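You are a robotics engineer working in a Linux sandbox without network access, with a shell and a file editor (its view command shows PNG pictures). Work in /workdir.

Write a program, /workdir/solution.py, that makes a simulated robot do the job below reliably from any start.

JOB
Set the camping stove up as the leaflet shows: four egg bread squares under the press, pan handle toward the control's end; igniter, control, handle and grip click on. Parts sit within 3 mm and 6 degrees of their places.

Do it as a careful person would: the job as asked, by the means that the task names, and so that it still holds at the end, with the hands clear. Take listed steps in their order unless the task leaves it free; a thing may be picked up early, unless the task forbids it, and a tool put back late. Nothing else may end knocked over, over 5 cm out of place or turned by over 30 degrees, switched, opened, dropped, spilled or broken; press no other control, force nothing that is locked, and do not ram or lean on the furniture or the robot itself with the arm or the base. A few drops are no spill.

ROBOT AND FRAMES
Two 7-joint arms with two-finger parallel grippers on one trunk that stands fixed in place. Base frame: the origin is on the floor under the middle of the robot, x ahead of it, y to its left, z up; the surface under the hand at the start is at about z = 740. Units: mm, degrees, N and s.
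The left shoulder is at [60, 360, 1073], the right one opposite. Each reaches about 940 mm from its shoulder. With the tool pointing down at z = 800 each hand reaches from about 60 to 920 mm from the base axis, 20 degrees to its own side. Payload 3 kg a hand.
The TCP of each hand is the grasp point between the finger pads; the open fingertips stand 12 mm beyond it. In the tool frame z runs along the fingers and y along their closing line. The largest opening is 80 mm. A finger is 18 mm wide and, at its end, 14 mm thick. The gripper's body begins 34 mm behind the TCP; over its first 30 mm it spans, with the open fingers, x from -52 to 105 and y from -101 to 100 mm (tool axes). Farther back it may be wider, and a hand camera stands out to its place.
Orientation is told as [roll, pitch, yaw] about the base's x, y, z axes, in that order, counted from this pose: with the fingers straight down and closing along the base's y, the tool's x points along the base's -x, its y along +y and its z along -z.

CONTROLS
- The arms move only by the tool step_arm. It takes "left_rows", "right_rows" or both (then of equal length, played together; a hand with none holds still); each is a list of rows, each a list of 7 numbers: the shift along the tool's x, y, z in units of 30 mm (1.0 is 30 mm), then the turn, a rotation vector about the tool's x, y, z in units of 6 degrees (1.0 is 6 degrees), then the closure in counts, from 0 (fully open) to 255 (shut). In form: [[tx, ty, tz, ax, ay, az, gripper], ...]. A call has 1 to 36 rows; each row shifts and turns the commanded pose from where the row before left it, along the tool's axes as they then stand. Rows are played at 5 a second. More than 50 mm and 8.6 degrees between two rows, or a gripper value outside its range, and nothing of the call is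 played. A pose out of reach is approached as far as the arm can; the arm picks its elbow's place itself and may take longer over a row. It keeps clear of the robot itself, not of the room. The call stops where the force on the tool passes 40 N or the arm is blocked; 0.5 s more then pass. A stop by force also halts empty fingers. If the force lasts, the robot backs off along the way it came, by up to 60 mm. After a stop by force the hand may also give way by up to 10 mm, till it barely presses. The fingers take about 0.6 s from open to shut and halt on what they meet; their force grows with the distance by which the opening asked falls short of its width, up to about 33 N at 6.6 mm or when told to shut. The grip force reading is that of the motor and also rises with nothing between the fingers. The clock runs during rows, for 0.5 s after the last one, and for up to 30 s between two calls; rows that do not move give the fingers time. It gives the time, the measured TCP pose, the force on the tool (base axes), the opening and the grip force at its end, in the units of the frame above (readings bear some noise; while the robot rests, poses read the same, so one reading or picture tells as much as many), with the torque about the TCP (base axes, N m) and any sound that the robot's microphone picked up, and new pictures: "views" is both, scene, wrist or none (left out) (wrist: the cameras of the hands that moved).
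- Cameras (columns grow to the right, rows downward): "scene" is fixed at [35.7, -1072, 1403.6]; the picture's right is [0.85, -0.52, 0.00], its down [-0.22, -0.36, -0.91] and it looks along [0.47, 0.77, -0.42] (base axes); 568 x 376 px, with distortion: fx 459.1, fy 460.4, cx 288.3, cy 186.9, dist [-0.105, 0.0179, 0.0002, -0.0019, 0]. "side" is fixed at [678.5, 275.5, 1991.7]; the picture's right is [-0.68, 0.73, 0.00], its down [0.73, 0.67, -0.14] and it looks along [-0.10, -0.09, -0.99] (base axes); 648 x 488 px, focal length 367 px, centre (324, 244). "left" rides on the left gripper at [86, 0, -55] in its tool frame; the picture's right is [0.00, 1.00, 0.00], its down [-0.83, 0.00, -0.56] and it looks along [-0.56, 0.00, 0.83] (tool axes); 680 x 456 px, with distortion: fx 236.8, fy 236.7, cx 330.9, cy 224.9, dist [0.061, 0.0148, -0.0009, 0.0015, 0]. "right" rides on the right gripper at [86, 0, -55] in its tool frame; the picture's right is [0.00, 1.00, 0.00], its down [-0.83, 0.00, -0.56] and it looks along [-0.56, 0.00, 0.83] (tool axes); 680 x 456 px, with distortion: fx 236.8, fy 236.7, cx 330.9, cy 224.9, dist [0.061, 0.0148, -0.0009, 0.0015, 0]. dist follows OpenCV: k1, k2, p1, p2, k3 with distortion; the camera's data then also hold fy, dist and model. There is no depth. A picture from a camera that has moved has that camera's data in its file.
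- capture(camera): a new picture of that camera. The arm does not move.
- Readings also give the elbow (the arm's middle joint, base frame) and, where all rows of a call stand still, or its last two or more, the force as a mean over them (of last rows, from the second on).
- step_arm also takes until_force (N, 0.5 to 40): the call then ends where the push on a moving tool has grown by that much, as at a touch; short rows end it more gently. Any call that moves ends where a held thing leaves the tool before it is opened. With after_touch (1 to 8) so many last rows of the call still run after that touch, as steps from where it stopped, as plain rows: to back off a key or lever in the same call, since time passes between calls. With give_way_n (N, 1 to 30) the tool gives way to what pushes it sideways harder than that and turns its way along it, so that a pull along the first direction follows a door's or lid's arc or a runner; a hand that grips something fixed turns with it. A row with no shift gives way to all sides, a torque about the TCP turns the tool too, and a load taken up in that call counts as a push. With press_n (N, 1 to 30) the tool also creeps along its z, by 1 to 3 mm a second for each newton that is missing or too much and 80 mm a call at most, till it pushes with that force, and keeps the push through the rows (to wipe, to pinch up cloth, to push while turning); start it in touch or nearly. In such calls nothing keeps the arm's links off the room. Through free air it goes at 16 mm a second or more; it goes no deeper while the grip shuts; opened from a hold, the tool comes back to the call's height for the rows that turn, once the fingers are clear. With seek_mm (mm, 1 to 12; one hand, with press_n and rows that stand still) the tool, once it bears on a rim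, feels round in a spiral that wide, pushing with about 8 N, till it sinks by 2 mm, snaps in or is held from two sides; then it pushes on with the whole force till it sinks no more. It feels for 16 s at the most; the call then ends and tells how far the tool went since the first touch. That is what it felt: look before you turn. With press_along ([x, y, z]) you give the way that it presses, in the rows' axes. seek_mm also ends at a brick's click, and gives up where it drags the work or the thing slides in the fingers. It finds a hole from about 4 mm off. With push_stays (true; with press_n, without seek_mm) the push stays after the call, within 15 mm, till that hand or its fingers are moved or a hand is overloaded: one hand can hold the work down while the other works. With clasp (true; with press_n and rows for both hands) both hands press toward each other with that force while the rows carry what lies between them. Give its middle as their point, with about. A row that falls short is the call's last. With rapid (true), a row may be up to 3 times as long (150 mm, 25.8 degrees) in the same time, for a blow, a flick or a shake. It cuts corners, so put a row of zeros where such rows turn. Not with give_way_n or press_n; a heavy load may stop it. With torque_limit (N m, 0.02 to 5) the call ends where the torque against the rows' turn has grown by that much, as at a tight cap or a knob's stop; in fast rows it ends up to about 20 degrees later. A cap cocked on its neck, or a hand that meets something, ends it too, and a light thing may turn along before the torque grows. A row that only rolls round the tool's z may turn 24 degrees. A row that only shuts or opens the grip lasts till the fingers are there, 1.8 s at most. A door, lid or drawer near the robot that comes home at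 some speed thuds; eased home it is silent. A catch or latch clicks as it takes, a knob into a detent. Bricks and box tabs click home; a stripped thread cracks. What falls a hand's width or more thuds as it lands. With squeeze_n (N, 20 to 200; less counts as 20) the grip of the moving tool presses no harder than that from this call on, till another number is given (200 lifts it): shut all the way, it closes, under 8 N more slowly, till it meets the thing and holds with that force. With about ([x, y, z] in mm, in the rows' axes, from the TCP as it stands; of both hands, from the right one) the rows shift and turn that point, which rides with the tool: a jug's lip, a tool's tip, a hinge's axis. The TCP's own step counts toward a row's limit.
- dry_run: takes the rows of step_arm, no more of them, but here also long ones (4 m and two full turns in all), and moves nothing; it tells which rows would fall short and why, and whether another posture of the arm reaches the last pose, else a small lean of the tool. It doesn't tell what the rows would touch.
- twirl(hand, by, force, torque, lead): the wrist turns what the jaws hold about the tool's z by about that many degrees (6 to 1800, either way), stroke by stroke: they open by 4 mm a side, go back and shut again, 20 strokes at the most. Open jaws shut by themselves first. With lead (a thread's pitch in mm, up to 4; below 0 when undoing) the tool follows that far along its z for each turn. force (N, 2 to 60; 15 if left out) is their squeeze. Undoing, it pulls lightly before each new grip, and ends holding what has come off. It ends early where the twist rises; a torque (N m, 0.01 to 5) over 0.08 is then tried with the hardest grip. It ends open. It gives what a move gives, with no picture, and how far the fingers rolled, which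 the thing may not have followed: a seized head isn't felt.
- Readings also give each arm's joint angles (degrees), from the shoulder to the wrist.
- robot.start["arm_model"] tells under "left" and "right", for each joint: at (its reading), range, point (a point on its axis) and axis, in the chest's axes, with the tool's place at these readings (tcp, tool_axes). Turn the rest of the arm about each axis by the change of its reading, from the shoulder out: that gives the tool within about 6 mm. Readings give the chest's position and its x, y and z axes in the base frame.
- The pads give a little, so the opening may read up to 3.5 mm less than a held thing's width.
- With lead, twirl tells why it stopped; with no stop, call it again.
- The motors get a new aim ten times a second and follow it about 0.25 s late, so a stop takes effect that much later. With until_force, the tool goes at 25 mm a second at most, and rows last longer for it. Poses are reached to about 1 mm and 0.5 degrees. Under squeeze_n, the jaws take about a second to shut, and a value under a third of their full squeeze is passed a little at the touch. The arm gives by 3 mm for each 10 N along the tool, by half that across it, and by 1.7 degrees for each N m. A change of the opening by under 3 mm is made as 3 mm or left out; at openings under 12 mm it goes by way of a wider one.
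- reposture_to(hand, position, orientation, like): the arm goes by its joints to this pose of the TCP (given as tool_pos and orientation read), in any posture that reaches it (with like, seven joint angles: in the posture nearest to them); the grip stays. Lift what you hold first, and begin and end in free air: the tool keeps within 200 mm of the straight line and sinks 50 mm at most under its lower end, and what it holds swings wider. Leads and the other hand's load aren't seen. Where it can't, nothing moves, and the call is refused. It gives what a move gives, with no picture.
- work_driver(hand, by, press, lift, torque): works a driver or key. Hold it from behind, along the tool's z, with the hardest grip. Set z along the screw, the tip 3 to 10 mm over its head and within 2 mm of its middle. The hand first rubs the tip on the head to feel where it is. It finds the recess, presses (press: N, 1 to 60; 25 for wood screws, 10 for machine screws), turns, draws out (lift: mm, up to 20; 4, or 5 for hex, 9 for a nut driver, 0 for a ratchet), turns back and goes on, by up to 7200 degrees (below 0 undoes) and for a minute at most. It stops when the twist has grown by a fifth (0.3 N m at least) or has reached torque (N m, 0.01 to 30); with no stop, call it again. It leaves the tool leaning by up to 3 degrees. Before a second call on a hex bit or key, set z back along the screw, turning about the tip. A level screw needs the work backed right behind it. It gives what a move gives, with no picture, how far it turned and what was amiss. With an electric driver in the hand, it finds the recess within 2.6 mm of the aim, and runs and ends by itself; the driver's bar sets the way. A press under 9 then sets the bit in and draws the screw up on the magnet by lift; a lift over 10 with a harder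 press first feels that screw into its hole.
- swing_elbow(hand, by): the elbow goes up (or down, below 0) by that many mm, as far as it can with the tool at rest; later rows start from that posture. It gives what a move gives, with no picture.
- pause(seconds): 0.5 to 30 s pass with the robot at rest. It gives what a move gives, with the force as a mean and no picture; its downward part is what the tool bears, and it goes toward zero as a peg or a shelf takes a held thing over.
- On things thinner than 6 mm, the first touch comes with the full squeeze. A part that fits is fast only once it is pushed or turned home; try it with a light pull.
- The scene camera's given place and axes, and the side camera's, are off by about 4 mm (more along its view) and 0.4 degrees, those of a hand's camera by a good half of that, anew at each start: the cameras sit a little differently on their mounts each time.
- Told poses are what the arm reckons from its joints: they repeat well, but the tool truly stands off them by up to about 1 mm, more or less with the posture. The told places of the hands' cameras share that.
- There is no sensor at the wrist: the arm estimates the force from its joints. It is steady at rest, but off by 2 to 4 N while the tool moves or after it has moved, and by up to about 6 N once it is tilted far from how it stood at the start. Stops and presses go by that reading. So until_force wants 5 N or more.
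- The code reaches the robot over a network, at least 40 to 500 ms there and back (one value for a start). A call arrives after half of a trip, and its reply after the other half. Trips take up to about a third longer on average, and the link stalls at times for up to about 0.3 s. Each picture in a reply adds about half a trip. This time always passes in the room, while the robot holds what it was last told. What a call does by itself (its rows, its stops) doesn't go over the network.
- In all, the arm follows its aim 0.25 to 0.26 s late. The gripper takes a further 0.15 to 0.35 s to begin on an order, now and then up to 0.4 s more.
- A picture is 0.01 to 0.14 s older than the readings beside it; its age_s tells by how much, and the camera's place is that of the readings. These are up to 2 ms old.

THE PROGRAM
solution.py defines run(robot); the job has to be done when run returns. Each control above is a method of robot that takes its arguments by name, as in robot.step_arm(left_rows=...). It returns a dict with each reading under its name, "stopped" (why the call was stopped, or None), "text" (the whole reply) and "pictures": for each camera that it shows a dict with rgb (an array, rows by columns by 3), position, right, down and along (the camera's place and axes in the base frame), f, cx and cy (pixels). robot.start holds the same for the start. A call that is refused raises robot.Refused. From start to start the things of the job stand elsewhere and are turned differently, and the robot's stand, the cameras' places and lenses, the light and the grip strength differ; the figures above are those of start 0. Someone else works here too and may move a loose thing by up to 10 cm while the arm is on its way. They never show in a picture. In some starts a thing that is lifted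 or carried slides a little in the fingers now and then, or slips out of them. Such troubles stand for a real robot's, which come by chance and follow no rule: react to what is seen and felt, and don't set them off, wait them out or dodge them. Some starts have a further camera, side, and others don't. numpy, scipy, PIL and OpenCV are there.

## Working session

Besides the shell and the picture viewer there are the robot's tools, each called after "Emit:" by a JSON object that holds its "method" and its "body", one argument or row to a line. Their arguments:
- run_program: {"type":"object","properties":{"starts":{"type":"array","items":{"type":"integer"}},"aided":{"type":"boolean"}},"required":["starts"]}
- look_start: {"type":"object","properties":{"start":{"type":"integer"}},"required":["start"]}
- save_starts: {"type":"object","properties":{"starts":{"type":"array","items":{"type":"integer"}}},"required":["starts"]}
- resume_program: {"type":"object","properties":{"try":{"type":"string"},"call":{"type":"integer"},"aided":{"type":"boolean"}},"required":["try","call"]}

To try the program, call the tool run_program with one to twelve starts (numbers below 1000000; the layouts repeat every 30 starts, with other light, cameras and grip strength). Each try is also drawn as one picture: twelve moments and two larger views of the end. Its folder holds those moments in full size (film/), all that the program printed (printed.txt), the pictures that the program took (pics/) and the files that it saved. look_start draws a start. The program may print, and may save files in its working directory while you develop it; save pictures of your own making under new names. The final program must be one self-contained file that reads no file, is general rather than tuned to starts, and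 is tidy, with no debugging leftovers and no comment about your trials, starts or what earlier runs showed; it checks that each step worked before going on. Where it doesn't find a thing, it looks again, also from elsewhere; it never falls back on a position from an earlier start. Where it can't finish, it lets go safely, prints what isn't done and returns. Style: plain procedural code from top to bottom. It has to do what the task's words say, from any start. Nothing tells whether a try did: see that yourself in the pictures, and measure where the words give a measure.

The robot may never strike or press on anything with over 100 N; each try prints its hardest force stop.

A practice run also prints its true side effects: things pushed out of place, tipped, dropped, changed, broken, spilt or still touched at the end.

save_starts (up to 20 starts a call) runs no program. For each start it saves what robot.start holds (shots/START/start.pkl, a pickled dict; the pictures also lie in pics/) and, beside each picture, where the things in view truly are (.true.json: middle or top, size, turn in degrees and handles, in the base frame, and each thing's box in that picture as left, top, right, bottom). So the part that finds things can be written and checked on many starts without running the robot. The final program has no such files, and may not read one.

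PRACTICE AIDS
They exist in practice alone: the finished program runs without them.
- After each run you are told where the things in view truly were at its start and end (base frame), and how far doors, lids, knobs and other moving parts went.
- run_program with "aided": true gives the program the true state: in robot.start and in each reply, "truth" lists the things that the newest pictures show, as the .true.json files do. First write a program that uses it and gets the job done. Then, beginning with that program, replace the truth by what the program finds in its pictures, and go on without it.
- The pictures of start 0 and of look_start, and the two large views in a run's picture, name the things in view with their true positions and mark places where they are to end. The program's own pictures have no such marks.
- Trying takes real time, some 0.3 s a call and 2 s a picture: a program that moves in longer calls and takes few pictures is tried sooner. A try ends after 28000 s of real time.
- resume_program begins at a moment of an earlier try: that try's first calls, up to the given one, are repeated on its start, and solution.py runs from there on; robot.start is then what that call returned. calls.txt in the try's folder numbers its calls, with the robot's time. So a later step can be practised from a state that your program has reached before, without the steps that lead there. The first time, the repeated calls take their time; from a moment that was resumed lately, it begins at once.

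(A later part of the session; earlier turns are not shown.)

```bash
cd /workdir; cat src/h_main.py; cat src/f_survey.py
```

```text
# ---------------------------------------------------------------- fitting a part

# Past these parts little shows of what carries them: the changes that count not at all, and in full.
DOUBT = dict(pan=(1, 2.5), bread=(2.3, 5), press=(1, 2.5))


def sight_carrier(name, view):
    """Measures anew the thing on which a part is centred."""
    carrier, load = SEATS[name][0], W['load']
    known, others = W['things'][carrier], besides(carrier) + ([(name, view['tool'] @ load['held'])] if load else [])
    for slack in (2.5, 10):
        T = measure(carrier, known, [view], slack, others)
        if T is not None:
            change = np.linalg.norm((T - known) * [40, 40, 0, 1])
            trust = ramp(change, *DOUBT[kind(name)]) if kind(name) in DOUBT else 1
            return update(carrier, known + trust * (T - known))
    raise RuntimeError(f'the {carrier} is no longer where it was')


def hold_pan_down(hand, at_tool):
    """The other hand leans on the pan, which the push on its tab would tip."""
    spot, room = brace(hand, at_tool, obstacles(W['things']))
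    if room < 7:
        raise RuntimeError('the other hand has no room to hold the pan')
    set_gap(partner(hand), 0)
    travel(partner(hand), moved(spot, HOVER))
    if lower(partner(hand), moved(spot, 3 * UP), 6) > 3:
        raise RuntimeError('the other hand did not reach the floor of the pan')
    move(partner(hand), moved(spot, -1.5 * UP), pace=1.2, until_force=6)
    rest(partner(hand), 6, press_n=20, press_along=downward(partner(hand)), push_stays=True)


def push_home(name, hand, at_tool):
    """Lowers a part into its socket, feeling for it if need be, and presses until it clicks if it should."""
    W['clicked'] = False
    if lower(hand, moved(at_tool, -2 * UP), 6, 5.3) > 5.3:
        rest(hand, 3, press_n=12, press_along=downward(hand, 0), seek_mm=5)
    if tool(hand)[2, 3] - at_tool[2, 3] > (6.5 if name in CLICKS else 3.3) and not W['clicked']:
        raise RuntimeError('it did not go into its place')
    for force in (10, 15, 20, 25, 30) if name in CLICKS else ():
        if not W['clicked']:
            rest(hand, 6, press_n=force, press_along=downward(hand))
    if name in CLICKS and not W['clicked']:
        raise RuntimeError('it did not click')


def misfit(name):
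    """A part's shift from its seat, in the seat's axes, and its turn."""
    miss = inverse(seat(name)) @ W['things'][name]
    period = 360 if name == 'control' else PERIOD[kind(name)]
    return miss[:2, 3], wrap(heading(miss[:3, 0]), period) if period else 0.0


def rise_over(T, hand):
    """Takes the camera straight above T, from where the errors of a part's edges cancel."""
    leans = [(yaw, pitch) for yaw in (-90, 90, 0, 180) for pitch in (20, 12, 28)]
    poses = np.array([T @ pose(230 * UP - attitude(*lean) @ LENS, attitude(*lean)) for lean in leans])
    cost = (np.linalg.norm(poses - tool(hand), axis=(1, 2)) + 1000 * (posture(hand, poses)[0] < 5)
            + [400 * (yaw % 180 == 0) + 25 * abs(pitch - 20) for yaw, pitch in leans])
    travel(hand, poses[np.argmin(cost)])


def inspect(name, hand):
    """Measures a part that has been let go of, and what it is centred on."""
    if name in ('pan', 'press'):
        rise_over(W['things'][name], hand)
    view = look(hand)
    sight_carrier(name, view)
    seen = measure(name, W['things'][name], [view])
    if seen is None:
        raise RuntimeError('it is not where it was put')
    update(name, seen)


def reseat(name, aim):
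    """Lifts a part by a hair, sets it down at aim and returns the hand that did it."""
    T = W['things'][name]
    turned = variants(name, aim if PERIOD[name] else pose(aim[:3, 3], T[:3, :3]))
    change = turned[np.argmin(np.linalg.norm(turned - T, axis=(1, 2)))] @ inverse(T)
    held_by = 'grip' if name == 'press' and 'grip' in W['fitted'] else name
    step = plan(held_by, W['things'], change @ W['things'][held_by])
    if step is None or not step['final']:
        raise RuntimeError('no hand can get at it')
    hand, start = step['hand'], step['source'] @ step['take']
    get_ready(hand, step['gap'] + OPEN_BY)
    travel(hand, moved(start, HOVER))
    end = change @ step['source'] @ inverse(close_on(held_by, step, step['source']))
    move(hand, moved(start, 6 * UP), moved(end, 6 * UP), pace=2)
    move(hand, moved(end, -1.5 * UP), pace=2, until_force=6)
    set_gap(hand, opening(hand) + 1.6 * LOOSE_BY)
    update(name, change @ T)
    rise(hand)
    return hand


def nudge(name, hand, outward):
    """Pushes a bread out to its place with one pad, while the other finger hangs outside the pan."""
    place = seat(name)
    along = place[:3, :3] @ outward
    near_face = (carry(inverse(place) @ W['things'][name], hull(name)) @ outward).min()
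    end = place[:3, 3] + (39.4 - SHAPES['bread'][0]['a']) * along + 19 * UP
    poses = np.array([pose(end, attitude(heading(along) + yaw, pitch)) for yaw in (-90, 90) for pitch in (0, 10, -10)])
    joints, links, body, _ = rooms(hand, poses, obstacles(W['things']), finger_points(80, 80)).T
    cost = np.linalg.norm(poses[:, :3, :3] - tool(hand)[:3, :3], axis=(1, 2)) + 30 * poses[:, 2, 2]
    cost[(joints < 2) | (links < 0) | (body < 5)] = np.inf
    if not np.isfinite(cost).any():
        raise RuntimeError('the hand has no room to push it into place')
    end = poses[np.argmin(cost)]
    start = moved(end, (near_face + SHAPES['bread'][0]['a'] - 2.5) * along)
    set_gap(hand, 80)
    travel(hand, moved(start, HOVER))
    if lower(hand, start, 5) > 2:
        raise RuntimeError('the fingers met something on their way down')
    move(hand, end, pace=1.5)
    move(hand, moved(end, -3 * along), moved(end, HOVER - 3 * along), pace=10)
    W['things'][name] = moved(W['things'][name], ((place - W['things'][name])[:3, 3] @ along) * along)
    inspect(name, hand)


def draw_back(name, hand):
    """Slides a bread that lies too far out back to its place, with the shut fingers on its top."""
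    T, R = W['things'][name], attitude(state_of(hand, tool(hand))[5])
    start = pose(T[:3, 3] + height(name) * UP - fingertip(R, 0), R)
    drag(name, dict(hand=hand, gap=0, start=start, shift=(seat(name) - T)[:3, 3] * [1, 1, 0]))


def square_bread(name, hand):
    outward = np.sign(SEATS[name][1][:2])
    for attempt in range(6):
        shift, angle = misfit(name)
        axis = np.argmin(shift * outward)
        if np.abs(shift).max() < 8 and ((shift * outward)[axis] < -1 - 0.2 * attempt or abs(angle) > 3):
            nudge(name, hand, np.eye(3)[axis] * outward[axis])
        elif np.linalg.norm(shift) > 1.8 + 0.15 * attempt:
            draw_back(name, hand)
        else:
            return


def sits_within(name, slack, twist):
    shift, angle = misfit(name)
    return np.linalg.norm(shift) < slack and abs(angle) < twist


def square_up(name, slack, twist):
    """Sets a part down anew while it sits off its place, each time allowing for the last miss."""
    allowance = np.zeros(3)
    for attempt in range(3):
        if sits_within(name, slack + 0.2 * attempt, twist * (1 + 0.2 * attempt)):
            return
        inspect(name, reseat(name, seat(name) @ flat(*allowance[:2], 0, allowance[2])))
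        allowance -= 0.5 * np.hstack(misfit(name))


def settle(name, hand):
    """Measures a part that rests loose near its place and sets it right. If it then sits well, it counts as fitted."""
    inspect(name, hand)
    if kind(name) == 'bread':
        square_bread(name, hand)
    elif sits_within(name, 6, 10):
        square_up(name, *dict(press=(1.6, 2), pan=(1.9, 2)).get(name, (2, 3.5)))
    if sits_within(name, 2.6, 5):
        W['fitted'].append(name)


def install(name, step):
    """Puts the load in its place, lets go and checks how it sits."""
    hand, part = step['hand'], kind(name)
    offset = inverse(seat(name)) @ step['target']
    if part == 'bread':
        # A finger doesn't fit between a bread in its place and the wall, so it is set down short of it.
        closing = np.abs((offset @ step['hold'])[:3, 1]).round()
        offset = moved(offset, -(0.8 + 3.7 * closing) * np.sign(SEATS[name][1]) * [1, 1, 0])
    sight_carrier(name, carry_to(seat(name) @ offset))
    at_tool = set_level(seat(name) @ offset)
    if part == 'handle':
        hold_pan_down(hand, at_tool)
        view = look(hand)
        check_load(view)
        sight_carrier(name, view)
        at_tool = set_level(seat(name) @ offset)
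    if part in SOCKETS:
        push_home(name, hand, at_tool)
    elif lower(hand, moved(at_tool, -(0.3 if part == 'bread' else 3) * UP), 5, 5) > 7:
        raise RuntimeError('it met something on its way down')
    release(seat(name) @ offset, WIDTH[part] + 4.5 if part == 'bread' else None)
    if part in CLICKS:
        W['fitted'].append(name)
    if part == 'handle':
        rise(partner(hand))
        park(partner(hand))
    if part not in CLICKS:
        settle(name, hand)


# ---------------------------------------------------------------- the job

# The steps that may shift what lies under them: that thing, and the shift and turn that it may have.
RECHECKS = {'handle': ('pan', 1.3, 0.7), 'bread 4': ('pan', 2.2, 1.2), 'grip': ('press', 1.7, 3)}


def in_pan(name):
    return kind(name) == 'bread' and W['things'][name][2, 3] > TABLE + 80


def turn_to(name):
    """Takes the nearer hand's camera over a thing and returns that hand."""
    hand = min(SIDE, key=lambda either: apart(tool(either), W['things'][name]))
    park(partner(hand))
    rise_over(W['things'][name], hand)
    return hand


def pick_bread(name):
    """Gives the name of the next bread to the loose one that is easiest to fetch."""
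    things = W['things']
    loose = [other for other in things if kind(other) == 'bread' and other not in W['fitted']]
    costs = [(plan(other, things, seat(name)) or dict(cost=999))['cost'] - 1000 * in_pan(other) for other in loose]
    if loose:
        best = loose[np.argmin(costs)]
        T = things.pop(best)
        if name in things:
            things[best] = things[name]
        things[name] = T


def advance(name):
    """Makes the next move with a part and tells whether it is in its place."""
    if name in W['fitted']:
        return True
    if kind(name) == 'bread':
        pick_bread(name)
    if name not in W['things'] or 'stove' not in W['fitted']:
        raise RuntimeError('it is nowhere to be seen')
    if (in_pan(name) and sits_within(name, 8, 15)) or not shift_part(name):
        if not in_pan(name):
            raise RuntimeError('no hand can get at it')
        settle(name, turn_to(name))
    return name in W['fitted']


def shift_part(name, avoid=None):
    """Makes the best move with a part: to its place, to a layover or just nearer. False if there is none."""
    step = plan(name, W['things'], seat(name), avoid)
    if step is None:
        step = plan_drag(name, W['things'])
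        if step is not None:
            drag(name, step)
        return step is not None
    W['trying'] = [(step['hand'], step[place] @ step[grip]) for place, grip in (('source', 'take'), ('target', 'hold'))
                   if step[place] is not None]
    if take(name, step):
        if step['final']:
            install(name, step)
        elif step['target'] is None:
            set_down(hand_over(grips(kind(name))))
        else:
            set_down(step['target'])
    return True


def make_way(_):
    """Moves a part into the open that the growing stove would shut in; tells whether none is left."""
    later = dict(W['things'])
    finished = {name: seat(name) for name in SEATS}
    for name in SEATS:
        if name in later and name not in W['fitted'] and kind(name) in ('handle', 'bread', 'press', 'grip'):
            step = plan(name, later, seat(name))
            if (step is None or not step['final']) and shift_part(name, obstacles(finished)):
                return False
        later[name] = finished[name]
    return True


def recheck(name):
    """Measures the thing onto which a part went, and sets it right if it has shifted."""
    carrier, slack, twist = RECHECKS[name]
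    inspect(carrier, turn_to(carrier))
    square_up(carrier, slack, twist)
    return True


def let_go():
    """Lifts both hands clear, and sets what one still holds back down where it was taken."""
    load = W['load']
    for hand in SIDE:
        if tool(hand)[2, 3] < 960:
            if not load or load['hand'] != hand:
                set_gap(hand, opening(hand) + 1.6 * LOOSE_BY)
            rise(hand, min(960 - tool(hand)[2, 3], 50) * UP)
    if load and W['load']:
        hand = load['hand']
        park(partner(hand))
        travel(hand, moved(load['way_out'], HOVER), carry(load['held'], hull(load['name'], 8)))
        lower(hand, load['way_out'], 5, 6)
        release(load['way_out'] @ load['held'])


def persist(action, name, moves):
    """Repeats an action until it is done. After any trouble the hands let go and the table is mapped anew."""
    W['failed'] = []
    for _ in range(moves):
        W['trying'] = []
        try:
            if W['unsure']:
                let_go()
                survey()
                W['unsure'] = False
            if action(name):
                return True
        except (RuntimeError, LookupError, ValueError) as trouble:
            print(f'{name}: {trouble}')
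            W['failed'] += W['trying']
            W['unsure'] = True
    return False


def withdraw(_):
    for hand in SIDE:
        park(hand)
    return True


def run(robot):
    begin(robot)
    for name in SEATS:
        if name in ('bowl', 'stand'):
            persist(make_way, 'making way', 12)
        if not persist(advance, name, 18):
            break
        if name in RECHECKS:
            persist(recheck, name, 2)
    persist(withdraw, 'withdrawing', 3)
    left = [name for name in SEATS if name not in W['fitted'] or not sits_within(name, 3, 6)]
    print('Not done: ' + ', '.join(left) if left else 'The stove is set up.')
# ---------------------------------------------------------------- keeping track of the things

# Where the hands look from (x, y, z, yaw, pitch): first the whole table, then from other sides.
OUTLOOKS = dict(left=[(560, 330, 1010, 0, 18), (740, 330, 1000, 0, 10), (720, 90, 1000, 0, 12), (540, 90, 1010, 0, 16)],
                right=[(560, -280, 1010, 0, 18), (740, -280, 1000, 0, 10), (620, -400, 1010, 0, 12)])
SECOND_OUTLOOKS = dict(left=[(420, 330, 980, 0, 0), (640, 60, 990, -100, 5), (760, 200, 990, -150, 10)],
                       right=[(420, -120, 980, 0, 0), (620, -120, 990, 100, 5), (780, -200, 970, 30, 5)])

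# The leaflet's steps: on what each part is centred, and its place in that thing's frame.
CELLS = [(x * 37.5, y * 37.5, 3.6) for x in (-1, 1) for y in (-1, 1)]
SEATS = {'igniter': ('stove', (-30, -40, 62)), 'control': ('stove', (88, -55, 59)), 'bowl': ('stove', (-30, 0, 58)),
         'base': ('stove', (-30, 0, 62)), 'ring': ('stove', (-30, 0, 80)), 'cover': ('stove', (-30, 0, 86)),
         'stand': ('stove', (-30, 0, 61)), 'pan': ('stove', (-30, 0, 108.3)), 'handle': ('pan', (100, 0, 23.3)),
         **{f'bread {k + 1}': ('pan', cell) for k, cell in enumerate(CELLS)},
         'press': ('pan', (0, 0, 21.5)), 'grip': ('press', (0, 0, 21))}
PALE = ('igniter', 'base')

# The share of its edges that has to show for a thing to count as seen.
CONVINCING = dict.fromkeys(SHAPES, 0.32) | dict(igniter=0.16, control=0.25, grip=0.25, base=0.25, stove=0.4)


def seat(name):
    """Where a part belongs, by the present place of what carries it."""
    carrier, place = SEATS[name]
    base = W['things'][carrier] if carrier in W['fitted'] else seat(carrier)
    if kind(name) in ('bread', 'press'):
        # Halfway between where the pan is and where it belongs, they sit well by either.
        base = (base + seat('pan')) / 2
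    return base @ flat(*place)


def besides(name):
    return [thing for thing in W['things'].items() if thing[0] != name]


def read_mark(view, T):
    """The control's pose, turned so that its y axis runs along the white mark; None if that doesn't show."""
    across, along = np.arange(-3.5, 3.6, 0.25), np.arange(5, 11.6, 0.5)
    strip = np.stack(np.broadcast_arrays(across, along[:, None], height('control')), -1)
    turned = [T @ flat(0, 0, 0, yaw) for yaw in range(0, 360, 5)]
    lines = [sample(view['soft'], project(view, carry(M, strip[:, 14:15]))).min(2).mean() for M in turned]
    T, ground = turned[np.argmax(lines)], np.median(lines)
    for _ in range(3):
        bright = sample(view['soft'], project(view, carry(T, strip)), cv2.INTER_CUBIC).min(2)
        peak = bright.max(1, keepdims=True)
        if peak.min() < 1.25 * ground or not in_sight(view, carry(T, strip[:, 14])).all():
            return None
        weight = np.maximum(bright - (0.7 * ground + 0.3 * peak), 0)
        slope, shift = np.polyfit(along, weight @ across / weight.sum(1), 1)
        T = T @ flat(0, 0, 0, -np.degrees(np.arctan(slope)))
    return T if abs(shift) < 2.5 and abs(slope) < 0.02 else None


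def pin_contrast(view, T):
    """How plainly the view shows the igniter's thin pin where the pose T has it."""
    eye = view['at'][:3, 3]
    axis = carry(T, np.arange(26, 29.6, 0.5)[:, None] * UP)
    across = unit(np.cross(T[:3, 2], axis[0] - eye))
    shown = in_sight(view, axis) & ~hidden(axis, eye, [('igniter', T)])
    strip = axis[:, None] + np.arange(-3.25, 3.3, 0.25)[:, None] * across
    profile = (np.log(sample(view['soft'], project(view, strip)) + 1) * shown[:, None, None]).mean(0)
    left, middle, right = profile[:-16], profile[8:-8], profile[16:]
    return (np.linalg.norm(middle - (left + right) / 2, axis=1) - np.linalg.norm(left - right, axis=1) / 2).max()


def oriented(name, T, views):
    """The pose T with what the outline doesn't tell: where the control's mark and the igniter's pin point."""
    views = best_views(views, T)
    if name == 'control' and tilt(T) < 45:
        return next((M for M in (read_mark(view, T) for view in views) if M is not None), T)
    if name == 'igniter' and lies(T):
        reverse = T @ pose(24 * UP, turn([180, 0, 0]))
        return reverse if sum(pin_contrast(view, reverse) - pin_contrast(view, T) for view in views) > 0.03 else T
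    return T


def way_up(name, T, views):
    """The pose of a part that rests at T, turned over if it has fallen and the views show its underside."""
    if name not in TELLTALES or name not in W['fallen'] or lies(T):
        return T
    views, (circles, least) = best_views(views, T), TELLTALES[name]
    T = T @ upturned(name) if tilt(T) > 90 else T
    (T, upright), (turned, evidence) = (fit(name, guess, views, (6, 6, 0, 0, 0, 0), others=besides(name))
                                        for guess in (T, T @ upturned(name)))
    for r, z, sign in circles:
        points, tangents = loop(disc(r, 0, 0), z, 0, 1)
        edges = carry(turned, points), tangents @ turned[:3, :3].T
        strength = [edge_strength(view, edges, np.eye(4)[None], 0.5)[0, in_sight(view, edges[0])] for view in views]
        evidence += sign * np.hstack(strength).sum() / max(len(np.hstack(strength)), 1)
    return turned if evidence - upright > least else oriented(name, T, views)


def golden(T, view):
    """Whether the view shows a bread's colours at T; the ribs and walls of the pan can pass for its edges."""
    add_tones(view)
    points = carry(T, np.vstack([loop(SHAPES['bread'][0], z, 4, 4)[0] for z in (height('bread'), 8)]))
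    points = points[in_sight(view, points)]
    tone = np.maximum(view['tones']['yellow'], view['tones']['brass'])
    return len(points) < 10 or sample(tone, project(view, points)[None]).mean() > 0.27


def measure(name, T, views, slack=6.0, others=None, twists=(0,)):
    """The pose of a thing that rests at about T, or turned by one of twists; None if the views don't show it."""
    turns = 0 if not PERIOD[kind(name)] and not lies(T) else min(12, 60 * slack / radius(name))
    others = besides(name) if others is None else others
    T, support = max((fit(name, pose(T[:3, 3], spin(twist) @ T[:3, :3]), views, (slack, slack, 0, 0, 0, turns),
                          others=others) for twist in (twists if turns else (0,))), key=lambda result: result[1])
    if support < CONVINCING[kind(name)]:
        return None
    if kind(name) == 'bread' and not golden(T, views[0]):
        return None
    return oriented(name, T, views)


def update(name, T):
    """Notes a thing's new pose; the parts that it carries go with it."""
    change = T @ inverse(W['things'][name])
    for part in W['fitted']:
        if part in SEATS and SEATS[part][0] == name:
            update(part, change @ W['things'][part])
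    W['things'][name] = T


def look_round(outlooks):
    views = []
    for hand, places in outlooks.items():
        get_ready(hand, 80)
        for x, y, z, yaw, pitch in places:
            travel(hand, pose((x, y, z), attitude(yaw, pitch)))
            views.append(look(hand))
            add_tones(views[-1])
    return views


def floors(part):
    """The levels on which a loose part may lie, each with the map cells that it covers."""
    near = (MAP[..., 0] > 300) & (MAP[..., 1] > W['things'].get('stove', np.eye(4))[1, 3] - 470)
    yield TABLE, open_table(W['walls'], besides('handle') if 'handle' in W['fitted'] else W['things'].items()) & near
    if W['fitted'] and part == next(name for name in SEATS if name not in W['fitted']):
        yield seat(part)[2, 3], np.linalg.norm(MAP[..., :2] - seat(part)[:2, 3], axis=-1) < 12
    vacant = open_table(0 * W['walls'], [thing for thing in W['things'].items() if kind(thing[0]) == part])
    for name, level in (('pan', 3.6), ('press', 5.3), ('stove', 57.8)):
        if name in W['fitted'] and not (name == 'stove' and part in PALE):
            yield W['things'][name][2, 3] + level, vacant & (relief(name, W['things'][name]) > 0)


def find_parts(views, sure=True):
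    """Finds the stove and all loose parts in the views, and returns the names of those that it misses."""
    things = W['things']
    for part in SHAPES:
        names = [name for name in ('stove', *SEATS) if kind(name) == part and name not in things]
        for floor, allowed in floors(part) if names else ():
            for T in locate(part, views, allowed, list(things.items()), len(names), floor, sure) if names else ():
                things[names.pop(0)] = way_up(part, oriented(part, T, views), views)
    return [name for name in ('stove', *SEATS) if name not in things]


def search_plate(name, views):
    """Seeks a grey part on the stove's grey plate, by its edges alone."""
    stove, others = W['things']['stove'], besides(name)
    attitudes = [np.eye(4)] + [flat(0, 0, 0, yaw) @ LYING[name] for yaw in (0, 45, 90, 135) if name in LYING]
    best, best_support = None, 0.19
    for x, y, A in itertools.product(np.linspace(-93, 93, 8), np.linspace(-60, 60, 6), attitudes):
        guess = stove @ flat(x, y, 62.3 if np.hypot(x + 30, y) < 49 else 57.8) @ A
        span = (14, 14, 0, 0, 0, 0.3 * tilt(A))
        T, support = fit(name, guess, best_views(views, guess, 7), span, others=others, tries=300)
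        body = carry(T, hull(name))
        clashes = (inside(thing, carry(inverse(at), body), -1).any() for thing, at in others)
        if support > best_support and not any(clashes):
            best, best_support = T, support
    if best is not None:
        W['things'][name] = way_up(name, oriented(name, best, views), views)


def follow_stove(views):
    """Measures the stove with the parts that it bears, and seeks it nearby if it has been moved."""
    T = W['things']['stove']
    nearby = np.linalg.norm(MAP[..., :2] - T[:2, 3], axis=-1) < 150
    shifts = sorted(itertools.product(range(-100, 101, 25), range(-100, 101, 25), [0]), key=np.linalg.norm)
    for guess in [T] + locate('stove', views, nearby, []) + [moved(T, shift) for shift in shifts]:
        borne = [(name, guess @ inverse(T) @ at) for name, at in besides('stove')]
        seen, support = fit('stove', guess, best_views(views, guess), (13, 13, 0, 0, 0, 10), others=borne)
        if support > 0.5:
            return update('stove', seen)
    raise RuntimeError('the stove is no longer where it was')


def survey():
    """Looks over the table and maps it anew, with a second round of looks if a part doesn't show plainly."""
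    views = look_round(OUTLOOKS)
    if 'walls' not in W:
        W['room'] = W['walls'] = map_walls(views)
    W['things'] = {name: T for name, T in W['things'].items() if name in W['fitted']}
    if 'stove' in W['fitted']:
        follow_stove(views)
    if find_parts(views):
        W['room'] = np.maximum(W['walls'], map_clutter(views, W['walls'], W['things'].items()))
        views += look_round(SECOND_OUTLOOKS)
        for name in find_parts(views):
            if name in PALE and 'stove' in W['things']:
                search_plate(name, views)
        find_parts(views, sure=False)
    W['room'] = np.maximum(W['walls'], map_clutter(views, W['walls'], W['things'].items()))
    if 'stove' in W['things'] and not W['fitted']:
        W['fitted'].append('stove')


def begin(robot):
    start = robot.start
    W.clear()
    W.update(robot=robot, last=start, lens={}, closure=dict.fromkeys(SIDE, 0), clicked=False, load=None, unsure=True,
             things={}, fitted=[], fallen={'igniter'}, trying=[], failed=[],
             room=np.full(MAP.shape[:2], TABLE, np.float32))
    W['shoulder'] = {hand: np.add(start['chest position'], start['arm_model'][hand]['point'][0]) for hand in SIDE}
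    for hand in SIDE:
        calibrate(hand, start['pictures'][hand], tool(hand), opening(hand))
```

```bash
cd /workdir; cat src/a_shapes.py; cat src/c_find.py
```

```text
"""Sets up the camping stove as its leaflet shows.

The hand cameras find the parts by colour and measure them by their edges. Each grip
and each path is checked against a height map of the table before the arm moves, and
each part is measured again once it is in its place. Units: mm, degrees, N.
"""
import contextlib
import itertools

import cv2
import numpy as np
from numpy.linalg import inv as inverse
from scipy.spatial import KDTree
from scipy.spatial.transform import Rotation

SIDE = {'left': 1, 'right': -1}
DOWN = np.diag([-1.0, 1.0, -1.0])
UP = np.array([0.0, 0.0, 1.0])
LENS = np.array([86.0, 0.0, -55.0])
TABLE = 740.0

# All that the program has learnt about the robot and the room.
W = {}


# ---------------------------------------------------------------- poses

def vec(*values):
    return np.array(values, float)


def unit(v):
    return v / (np.linalg.norm(v, axis=-1, keepdims=True) + 1e-9)


def turn(rotvec):
    return Rotation.from_rotvec(np.radians(np.asarray(rotvec, float))).as_matrix()


def spin(angle):
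    return turn([0, 0, angle])


def wrap(angle, period=360.0):
    return (angle + period / 2) % period - period / 2


def pose(p=(0, 0, 0), R=np.eye(3)):
    T = np.eye(4)
    T[:3, :3], T[:3, 3] = R, p
    return T


def flat(x, y, z, yaw=0.0):
    return pose((x, y, z), spin(yaw))


def moved(T, shift):
    return pose(T[:3, 3] + shift, T[:3, :3])


def carry(T, points):
    return points @ T[:3, :3].T + T[:3, 3]


def heading(v):
    return np.degrees(np.arctan2(v[1], v[0]))


def tilt(T):
    return np.degrees(np.arccos(np.clip(T[2, 2], -1, 1)))


def apart(A, B):
    return np.linalg.norm(A[:2, 3] - B[:2, 3])


def attitude(yaw=0.0, pitch=0.0, roll=0.0):
    """Tool axes. The camera looks toward yaw, and a positive pitch lifts it."""
    return spin(yaw) @ turn([roll, pitch, 0]) @ DOWN


# ---------------------------------------------------------------- shapes of the parts

def block(a, b, r, z0, z1, x=0.0, y=0.0, yaw=0.0, wall=np.inf, flare=0.0, bead=0.0, tone=None, edges='t'):
    """A prism with half sizes a and b and corner radius r, narrower by flare at its foot.

    edges names the outlines that show well: top, bottom, inner top, inner underside and sides.
    bead is the radius to which the top edges are rounded; they then show only against what lies behind.
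    """
    return dict(a=a, b=b, r=r, z0=z0, z1=z1, at=flat(x, y, 0, yaw), wall=wall, flare=flare, bead=bead,
                tone=tone, edges=edges)


def disc(r, z0, z1, **more):
    return block(r, r, r, z0, z1, **more)


def radial(r0, r1, width, z0, z1, yaw, **more):
    x, y, _ = spin(yaw) @ vec((r0 + r1) / 2, 0, 0)
    return block((r1 - r0) / 2, width / 2, 0.5, z0, z1, x, y, yaw, **more)


DIAGONALS = (45, 135, 225, 315)
SHAPES = {
    'stove': [block(117.9, 87.6, 1, 54, 57.5, tone='grey'), block(120, 90, 5, 0, 54, edges=''),
              disc(49.1, 57.5, 62, x=-30), disc(7.9, 62, 74.3, x=-30, tone='brass', edges='ts'),
              disc(3.3, 58, 69.5, x=88, y=-55, edges='ts'), disc(3, 62, 74, x=-30, y=-40, edges=''),
              block(5, 8, 1, 20, 34, x=60, y=97, edges='')],
    'pan': [block(79.3, 79.3, 16, 0, 27, wall=2.3, flare=4, bead=0.9, edges=''),
            block(80.15, 80.15, 16, 25, 25.7, wall=3, bead=0.1),
            block(75, 75, 10, 0, 3.6, tone='dark', edges=''),
            block(16.5, 11, 0.5, 19.5, 23, x=96.5, tone='grey'), disc(3.3, 23, 33, x=100, edges='')],
    'bowl': [disc(80, 0, 15, wall=3, flare=2.4), disc(77, 0, 2.8, wall=24.6, tone='grey', edges='i')],
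    'press': [block(66, 66, 10, 0, 5.3, tone='grey'), disc(11.3, 5.3, 21, edges='ts'), disc(3.3, 21, 34, edges='')],
    'stand': [disc(73.6, 0, 5.4, wall=6.8, tone='dark', edges='tbiu')]
    + [radial(35, 73, 4.7, 36, 47, a, tone='dark', edges='tb') for a in DIAGONALS]
    + [radial(65, 73, 4.7, 6, 36, a, edges='') for a in DIAGONALS],
    'bread': [block(24.1, 24.1, 6, 0, 17.4, tone='yellow')],
    'grip': [disc(17, 20.5, 24, tone='red'), disc(15.1, 24, 26, flare=-1.9), disc(11.7, 0, 20.5, edges='bs')],
    'ring': [disc(28, 0, 11.2, wall=10.7, tone='brass', edges='tis')],
    'base': [disc(27, 0, 18.2, wall=18.7, tone='grey', edges='ts'), disc(16.4, 18.2, 23.2, wall=8.2, edges='ti')],
    'cover': [disc(27.9, 5.3, 14, bead=1.6, tone='dark', edges='tbs'), disc(16, 0, 5.3, edges='')],
    'control': [disc(17, 0, 17.8, tone='dark', edges='tbs'), disc(15, 17.8, 20, flare=-2)],
    'handle': [disc(12, 0, 15.2, tone='grey'), block(51.5, 11, 3, 1, 13.8, x=63.5, tone='brown')],
    'igniter': [disc(7, 0, 22, wall=3.8, tone='grey', edges='tbus'), disc(5.05, 22, 24.1, flare=-1.95),
                disc(0.95, 24.1, 30, edges='s')],
}

# After how many degrees a part looks the same again; 0 for a round one.
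PERIOD = dict(stove=360, pan=360, bowl=0, press=90, stand=90, bread=90, grip=0, ring=0, cover=0,
              base=0, control=0, handle=360, igniter=0)

# How the parts rest that can lie on their side.
LYING = dict(igniter=pose((-12, 0, 7), turn([0, 90, 0])), grip=pose((-16, 0, 11.4), turn([0, 76, 0])),
             control=pose((-10, 0, 17), turn([0, 90, 0])), handle=pose((0, 7.5, 11.6), turn([90, 0, 0])))

# For the parts that a fall can turn over: circles (radius, height) at which an edge speaks for that (1)
# or against it (-1), and the least evidence that counts.
TELLTALES = dict(control=([(3.2, 0, 1)], 0.28), base=([], 0.05), ring=([(17.3, 2, 1), (17.3, -1, -1)], 0),
                 cover=([(16, 0, 1)], 0.1), handle=([(3.6, 0, 1)], 0.2), grip=([(3.4, 0, 1)], 0.2))


def kind(name):
    return name.split()[0]


def beyond(s, q):
    """How far points in a prism's own axes lie outside its top outline."""
    dx, dy = np.abs(q[..., 0]) - s['a'] + s['r'], np.abs(q[..., 1]) - s['b'] + s['r']
    return np.hypot(np.maximum(dx, 0), np.maximum(dy, 0)) + np.minimum(np.maximum(dx, dy), 0) - s['r']


def inside(name, points, skin=0.0):
    """Which points in the part's frame lie within skin of its material."""
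    hit = np.zeros(points.shape[:-1], bool)
    for s in SHAPES[kind(name)]:
        q = carry(inverse(s['at']), points)
        d = beyond(s, q) + s['flare'] * (s['z1'] - q[..., 2]) / (s['z1'] - s['z0'])
        top = s['z1'] - s['bead'] + skin
        hit |= (d < skin) & (d > -s['wall'] - skin) & (q[..., 2] > s['z0'] - skin) & (q[..., 2] < top)
    return hit


def loop(s, z, inset, step):
    """Points and tangents round a prism, inset from its top outline."""
    r = max(s['r'] - inset, 0.1)
    a, b = s['a'] - s['r'], s['b'] - s['r']
    points, tangents = [], []
    for k, (u, v) in enumerate([(a, b), (b, a)] * 2):
        length = 2 * v + np.pi * r / 2
        n = max(round(length / step), 1)
        t = (np.arange(n) + 0.5) * length / n
        angle = np.maximum(t - 2 * v, 0) / r
        R = s['at'][:3, :3] @ spin(90 * k)
        points.append(np.c_[u + r * np.cos(angle), np.minimum(t - v, v) + r * np.sin(angle), 0 * t + z] @ R.T)
        tangents.append(np.c_[-np.sin(angle), np.cos(angle), 0 * t] @ R.T)
    return np.vstack(points) + s['at'][:3, 3], np.vstack(tangents)


def radius(name):
    return max(np.linalg.norm(s['at'][:2, 3]) + np.hypot(s['a'] - s['r'], s['b'] - s['r']) + s['r']
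               for s in SHAPES[kind(name)])


def height(name):
    return max(s['z1'] for s in SHAPES[kind(name)])


def upturned(name):
    """How a part rests upside down."""
    return pose(height(name) * UP, turn([180, 0, 0]))


def lies(T):
    return 45 < tilt(T) < 135


def outline(name, eye, on_side):
    """Points and tangents on the part's edges, in its frame, as seen from eye."""
    step = 1.5 + radius(name) / 22
    lines = []
    for s in SHAPES[kind(name)]:
        edges = s['edges']
        if eye[2] < -0.5 * np.linalg.norm(eye):
            edges += 'bu' if np.isfinite(s['wall']) else 'b'
        if on_side and name == 'handle':
            edges += 'bs' if s['r'] == s['a'] else 'b'
        for edge, z, inset, bead in (('t', s['z1'], 0, s['bead']), ('b', s['z0'], s['flare'], 0),
                                     ('i', s['z1'], s['wall'], -s['bead']), ('u', s['z0'], s['wall'], 0)):
            if edge in edges:
                points, tangents = loop(s, z - abs(bead), inset + bead, step)
                across = unit(np.cross(tangents, eye - points))
                sharp = np.sign(bead) * across[:, 2] > -0.2
                lines.append(((points + bead * across)[sharp], tangents[sharp]))
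        towards = eye - s['at'][:3, 3]
        if 's' in edges and np.hypot(*towards[:2]) > 1.5 * s['r']:
            z = np.arange(s['z0'] + 1.5, s['z1'] - 1, min(step, 2.5))
            for side in (-1, 1):
                angle = heading(towards) + side * np.degrees(np.arccos(s['r'] / np.hypot(*towards[:2])))
                slant = UP + spin(angle) @ vec(s['flare'] / (s['z1'] - s['z0']), 0, 0)
                top = s['at'][:3, 3] + spin(angle) @ vec(s['r'], 0, s['z1'])
                lines.append((top + (z - s['z1'])[:, None] * slant, np.tile(slant, (len(z), 1))))
    return np.vstack([p for p, _ in lines]), np.vstack([t for _, t in lines])


def hull(name, step=4.0):
    """Points all over the part's outside, in its frame."""
    points = []
    for s in SHAPES[kind(name)]:
        for f in np.linspace(0, 1, int((s['z1'] - s['z0']) / step) + 2):
            points.append(loop(s, s['z1'] + f * (s['z0'] - s['z1']), f * s['flare'], step)[0])
    return np.vstack(points)


# ---------------------------------------------------------------- finding the parts on the table

CELL = 2.5
MAP_X, MAP_Y = np.arange(150, 1150, CELL), np.arange(-800, 800, CELL)
MAP = np.stack(np.broadcast_arrays(MAP_X[:, None], MAP_Y, 0.0), -1).astype(np.float32)
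LEAFLET_LEAN = 0.65


def cell_of(points):
    i = np.clip((points[..., 0] - MAP_X[0]) / CELL + 0.5, 0, len(MAP_X) - 1).astype(int)
    j = np.clip((points[..., 1] - MAP_Y[0]) / CELL + 0.5, 0, len(MAP_Y) - 1).astype(int)
    return i, j


def brush(size):
    n = 2 * round(size / CELL) + 1
    return cv2.getStructuringElement(cv2.MORPH_ELLIPSE, (n, n))


def ramp(value, start, end):
    return np.clip((value - start) / (end - start), 0, 1)


def add_tones(view):
    """Grades each pixel from 0 to 1 for each tone, with the bare table's colour as the reference."""
    log = np.log(cv2.GaussianBlur(view['rgb'].astype(np.float32), (0, 0), 1.0) + 6)
    colour = np.dstack([log[..., 0] - log[..., 1], log[..., 1] - log[..., 2], log.mean(2)])
    table = (MAP[::6, ::6] + TABLE * UP).reshape(-1, 3)
    table = table[in_sight(view, table) & (np.linalg.norm(table - view['at'][:3, 3], axis=1) < 520)]
    seen = sample(colour, project(view, table)[None])[0]
    warm = seen[(seen[:, 0] > 0.13) & (seen[:, 0] < 0.5)]
    red, yellow, light = np.moveaxis(colour - np.median(warm if len(warm) > 20 else seen, 0), -1, 0)
    not_green = ramp(red, -0.5, -0.38)
    view['tones'] = dict(
        grey=ramp(red, -0.1, -0.18) * ramp(yellow, 0.05, -0.08) * ramp(light, -0.6, -0.1) * not_green,
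        dark=ramp(red, -0.03, -0.14) * ramp(yellow, 0.2, 0) * ramp(light, 0.25, -0.25) * not_green,
        yellow=ramp(red, -0.04, -0.11) * ramp(yellow, 0.05, 0.2) * not_green,
        brass=ramp(yellow, 0.3, 0.5) * ramp(red, -0.14, -0.07) * ramp(red, 0.35, 0.2),
        red=ramp(red, 0.35, 0.6),
        brown=ramp(red - 0.3 * yellow, 0.05, 0.12) * ramp(red, 0.5, 0.3),
        wood=ramp(abs(red - 0.3 * yellow), 0.12, 0.08) * ramp(abs(yellow), 0.42, 0.32) * ramp(red, -0.17, -0.12))
    view['planes'] = {}


def plane(view, z):
    """The pixel of each map cell at height z, and how much this view counts there."""
    z = round(z / 4) * 4
    if z not in view['planes']:
        points = MAP[::2, ::2] + z * UP
        pixels = cv2.resize(project(view, points).astype(np.float32), MAP.shape[1::-1])
        reach = np.linalg.norm(MAP + z * UP - view['at'][:3, 3], axis=-1)
        view['planes'][z] = pixels, (sample(view['free'], pixels) * (300 / reach) ** 6).astype(np.float32)
    return view['planes'][z]


def tone_map(views, tone, z):
    total, weights = 0, 0.002
    for view in views:
        pixels, weight = plane(view, z)
        total, weights = total + sample(view['tones'][tone], pixels) * weight, weights + weight
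    return total / weights


def relief(name, T):
    """The part's top surface as a height map over the table."""
    top = np.zeros(MAP.shape[:2], np.float32)
    for s in SHAPES[kind(name)]:
        if tilt(T) > 10:
            rim = carry(T, np.vstack([loop(s, z, 0, 3)[0] for z in (s['z0'], s['z1'])]))
            patch = cv2.fillConvexPoly(0 * top, cv2.convexHull(np.int32(np.transpose(cell_of(rim)[::-1]))), 1)
            top = np.maximum(top, patch * rim[:, 2].max())
            continue
        (i0, i1), (j0, j1) = cell_of(T[:3, 3] + radius(name) * vec(-1.1, 1.1)[:, None])
        d = beyond(s, carry(inverse(T @ s['at']), MAP[i0:i1, j0:j1] + T[2, 3] * UP))
        top[i0:i1, j0:j1] = np.maximum(top[i0:i1, j0:j1], ((d < 0.5) & (d > -s['wall'] - 0.5)) * (T[2, 3] + s['z1']))
    return top


def tone_kernels(name, yaw):
    """For each tone and height of the part, a kernel: that tone on the part, and not round it."""
    n = int((radius(name) + 12) / CELL)
    grid = np.stack(np.broadcast_arrays(np.arange(-n, n + 1)[:, None], np.arange(-n, n + 1), 0), -1) * CELL
    shape = [block(12, 7, 1, 0, 8, tone='grey')] if name == 'igniter' else SHAPES[name]
    areas, near = {}, np.full(grid.shape[:2], np.inf)
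    for s in shape:
        d = beyond(s, carry(inverse(flat(0, 0, 0, yaw) @ s['at']), grid))
        d = np.maximum(d, -s['wall'] - d)
        near = np.minimum(near, d)
        if s['tone']:
            areas[s['tone'], s['z1']] = areas.get((s['tone'], s['z1']), False) | (d < 0)
    around = (near > 4) & (near < 12)
    share = {key: area.sum() ** 0.25 for key, area in areas.items()}
    return {key: (area / area.sum() - around / around.sum()) * share[key] / sum(share.values())
            for key, area in areas.items()}


def candidates(name, views, allowed, floor, number):
    """The places where the part's tones fit best, as (score, pose)."""
    period = 180 if name == 'igniter' else PERIOD[name]
    yaws = np.arange(0, max(period, 1), 6 if radius(name) > 60 else 15)
    maps, best, best_yaw = {}, np.zeros(allowed.shape, np.float32), np.zeros(allowed.shape)
    for yaw in yaws:
        score = 0
        for (tone, z), kernel in tone_kernels(name, yaw).items():
            if (tone, z) not in maps:
                maps[tone, z] = tone_map(views, tone, floor + z)
            score = score + cv2.filter2D(maps[tone, z], -1, kernel.astype(np.float32))
        best_yaw[score > best] = yaw
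        best = np.maximum(best, score)
    best *= allowed
    found = []
    for _ in range(number):
        i, j = np.unravel_index(np.argmax(best), best.shape)
        if best[i, j] < 0.1:
            break
        found.append((best[i, j], flat(MAP_X[i], MAP_Y[j], floor, best_yaw[i, j])))
        cv2.circle(best, (int(j), int(i)), round(max(0.4 * radius(name), 14) / CELL), 0, -1)
    return found


def best_views(views, T, number=4):
    place = T[None, :3, 3] + 10 * UP
    worth = [(0.3 + in_sight(view, place)[0]) * (sample(view['frame'], project(view, place)[None])[0, 0] + 0.1)
             / np.linalg.norm(place - view['at'][:3, 3]) for view in views]
    return [views[k] for k in np.argsort(worth)[::-1][:number]]


def locate(name, views, allowed, others, number=1, floor=TABLE, sure=True):
    """Up to number poses of a part in the views, the most convincing first; with sure, only plain ones."""
    results = []
    for score, T in candidates(name, views, allowed, floor, number + 3):
        guesses = [T @ flat(0, 0, 0, yaw) for yaw in ((0, 180) if name == 'stove' else (0,))]
        if name in LYING and name in W['fallen']:
            step = dict(igniter=180, handle=360).get(name, 40)
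            guesses += [T @ flat(0, 0, 0, yaw) @ LYING[name] for yaw in range(0, 360, step)]
        if name in TELLTALES and name in W['fallen']:
            guesses.append(T @ upturned(name))
        fits = []
        for guess in guesses:
            turns = 9 if PERIOD[name] else 20 if lies(guess) else 0
            slack = 12 if name == 'handle' and lies(guess) else 6
            span = (slack, slack, 0, 0, 0, turns)
            fits.append(fit(name, guess, best_views(views, T), span, others=others, tries=42 * slack))
        T, support = max(fits, key=lambda f: f[1])
        results.append((score * support, support, T))
    results.sort(key=lambda r: -r[0])
    chosen = []
    for merit, support, T in results:
        plain = merit > 0.2 or support > 0.42 or not sure
        if plain and merit > 0.06 and support > 0.22 and all(apart(T, other) > radius(name) for other in chosen):
            chosen.append(T)
    return chosen[:number]


def silhouettes(view, things):
    mask = np.zeros(view['free'].shape, np.float32)
    for name, T in things:
        pixels = project(view, carry(T, hull(name, 8)))
        if np.abs(pixels).max() < 3000:
            cv2.fillConvexPoly(mask, cv2.convexHull(pixels.round().astype(np.int32)), 1)
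    return cv2.dilate(mask, np.ones((7, 7)))


def bare_table(views):
    """Where any view shows the table's wood."""
    bare = np.zeros(MAP.shape[:2], np.uint8)
    for view in views:
        pixels, weight = plane(view, TABLE)
        wood = np.uint8((sample(view['tones']['wood'], pixels) > 0.5) & (weight > 0.004))
        bare |= cv2.morphologyEx(wood, cv2.MORPH_OPEN, brush(3))
    return bare


def map_walls(views):
    """The heights of the walls and of the leaflets, which lean back from the edge of the bare table."""
    bare = cv2.morphologyEx(bare_table(views), cv2.MORPH_OPEN, brush(10))
    _, labels, stats, _ = cv2.connectedComponentsWithStats(bare)
    bare = (labels > 0) & (stats[labels, cv2.CC_STAT_AREA] * CELL ** 2 > 6000)
    rear, left = MAP_X[bare.sum(1) > 12].max(), MAP_Y[bare.sum(0) > 40].max()
    far = np.where(bare, MAP_X[:, None], 0).max(0)
    screened = (far < rear - 120) & (MAP_Y < left - 250)
    foot = np.median(far[screened & (np.abs(MAP_Y) < 200)]) if screened[np.abs(MAP_Y) < 200].any() else rear
    screened = np.uint8((far < foot + 30) & (MAP_Y < left - 250))[None]
    screened = cv2.morphologyEx(screened, cv2.MORPH_OPEN, np.ones((1, 50), np.uint8))[0]
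    room = TABLE + np.clip((MAP[..., 0] - foot) / LEAFLET_LEAN, 0, 285) * screened
    room[(MAP[..., 0] > rear) | (MAP[..., 1] > left)] = 3000
    return room.astype(np.float32)


def map_clutter(views, walls, things):
    """The heights of things that are no part of the job: whatever no view shows to be empty."""
    shown = np.zeros(MAP.shape[:2])
    for view in views:
        pixels, weight = plane(view, TABLE)
        shown += (weight > 0.01) * (1 - sample(silhouettes(view, things), pixels))
    taken = np.uint8((shown > 0.9) & (bare_table(views) == 0) & (walls <= TABLE) & (MAP[..., 0] > 330))
    for name, T in things:
        taken &= cv2.dilate(relief(name, T), brush(6)) == 0
    taken = cv2.morphologyEx(taken, cv2.MORPH_OPEN, brush(5)) > 0
    points, top = MAP[taken], np.full(taken.sum(), TABLE + 90.0)
    for z in TABLE + np.arange(85, 0, -5):
        for view in views if len(points) else ():
            pixels = project(view, points + z * UP)[:, None]
            wood = cv2.erode(view['tones']['wood'], np.ones((3, 3))) * view['free']
            top[sample(wood, pixels)[:, 0] > 0.5] = z
    labels = cv2.connectedComponents(np.uint8(taken))[1][taken]
    for label in np.unique(labels):
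        top[labels == label] = np.minimum(top[labels == label], np.percentile(top[labels == label], 30) + 20)
    clutter = np.full(MAP.shape[:2], TABLE, np.float32)
    clutter[taken] = top
    return clutter


def open_table(walls, things):
    """The cells where the middle of a further part can lie."""
    top = walls
    for name, T in things:
        top = np.maximum(top, cv2.morphologyEx(relief(name, T), cv2.MORPH_CLOSE, brush(20)))
    return cv2.dilate(top, brush(6)) <= TABLE
```

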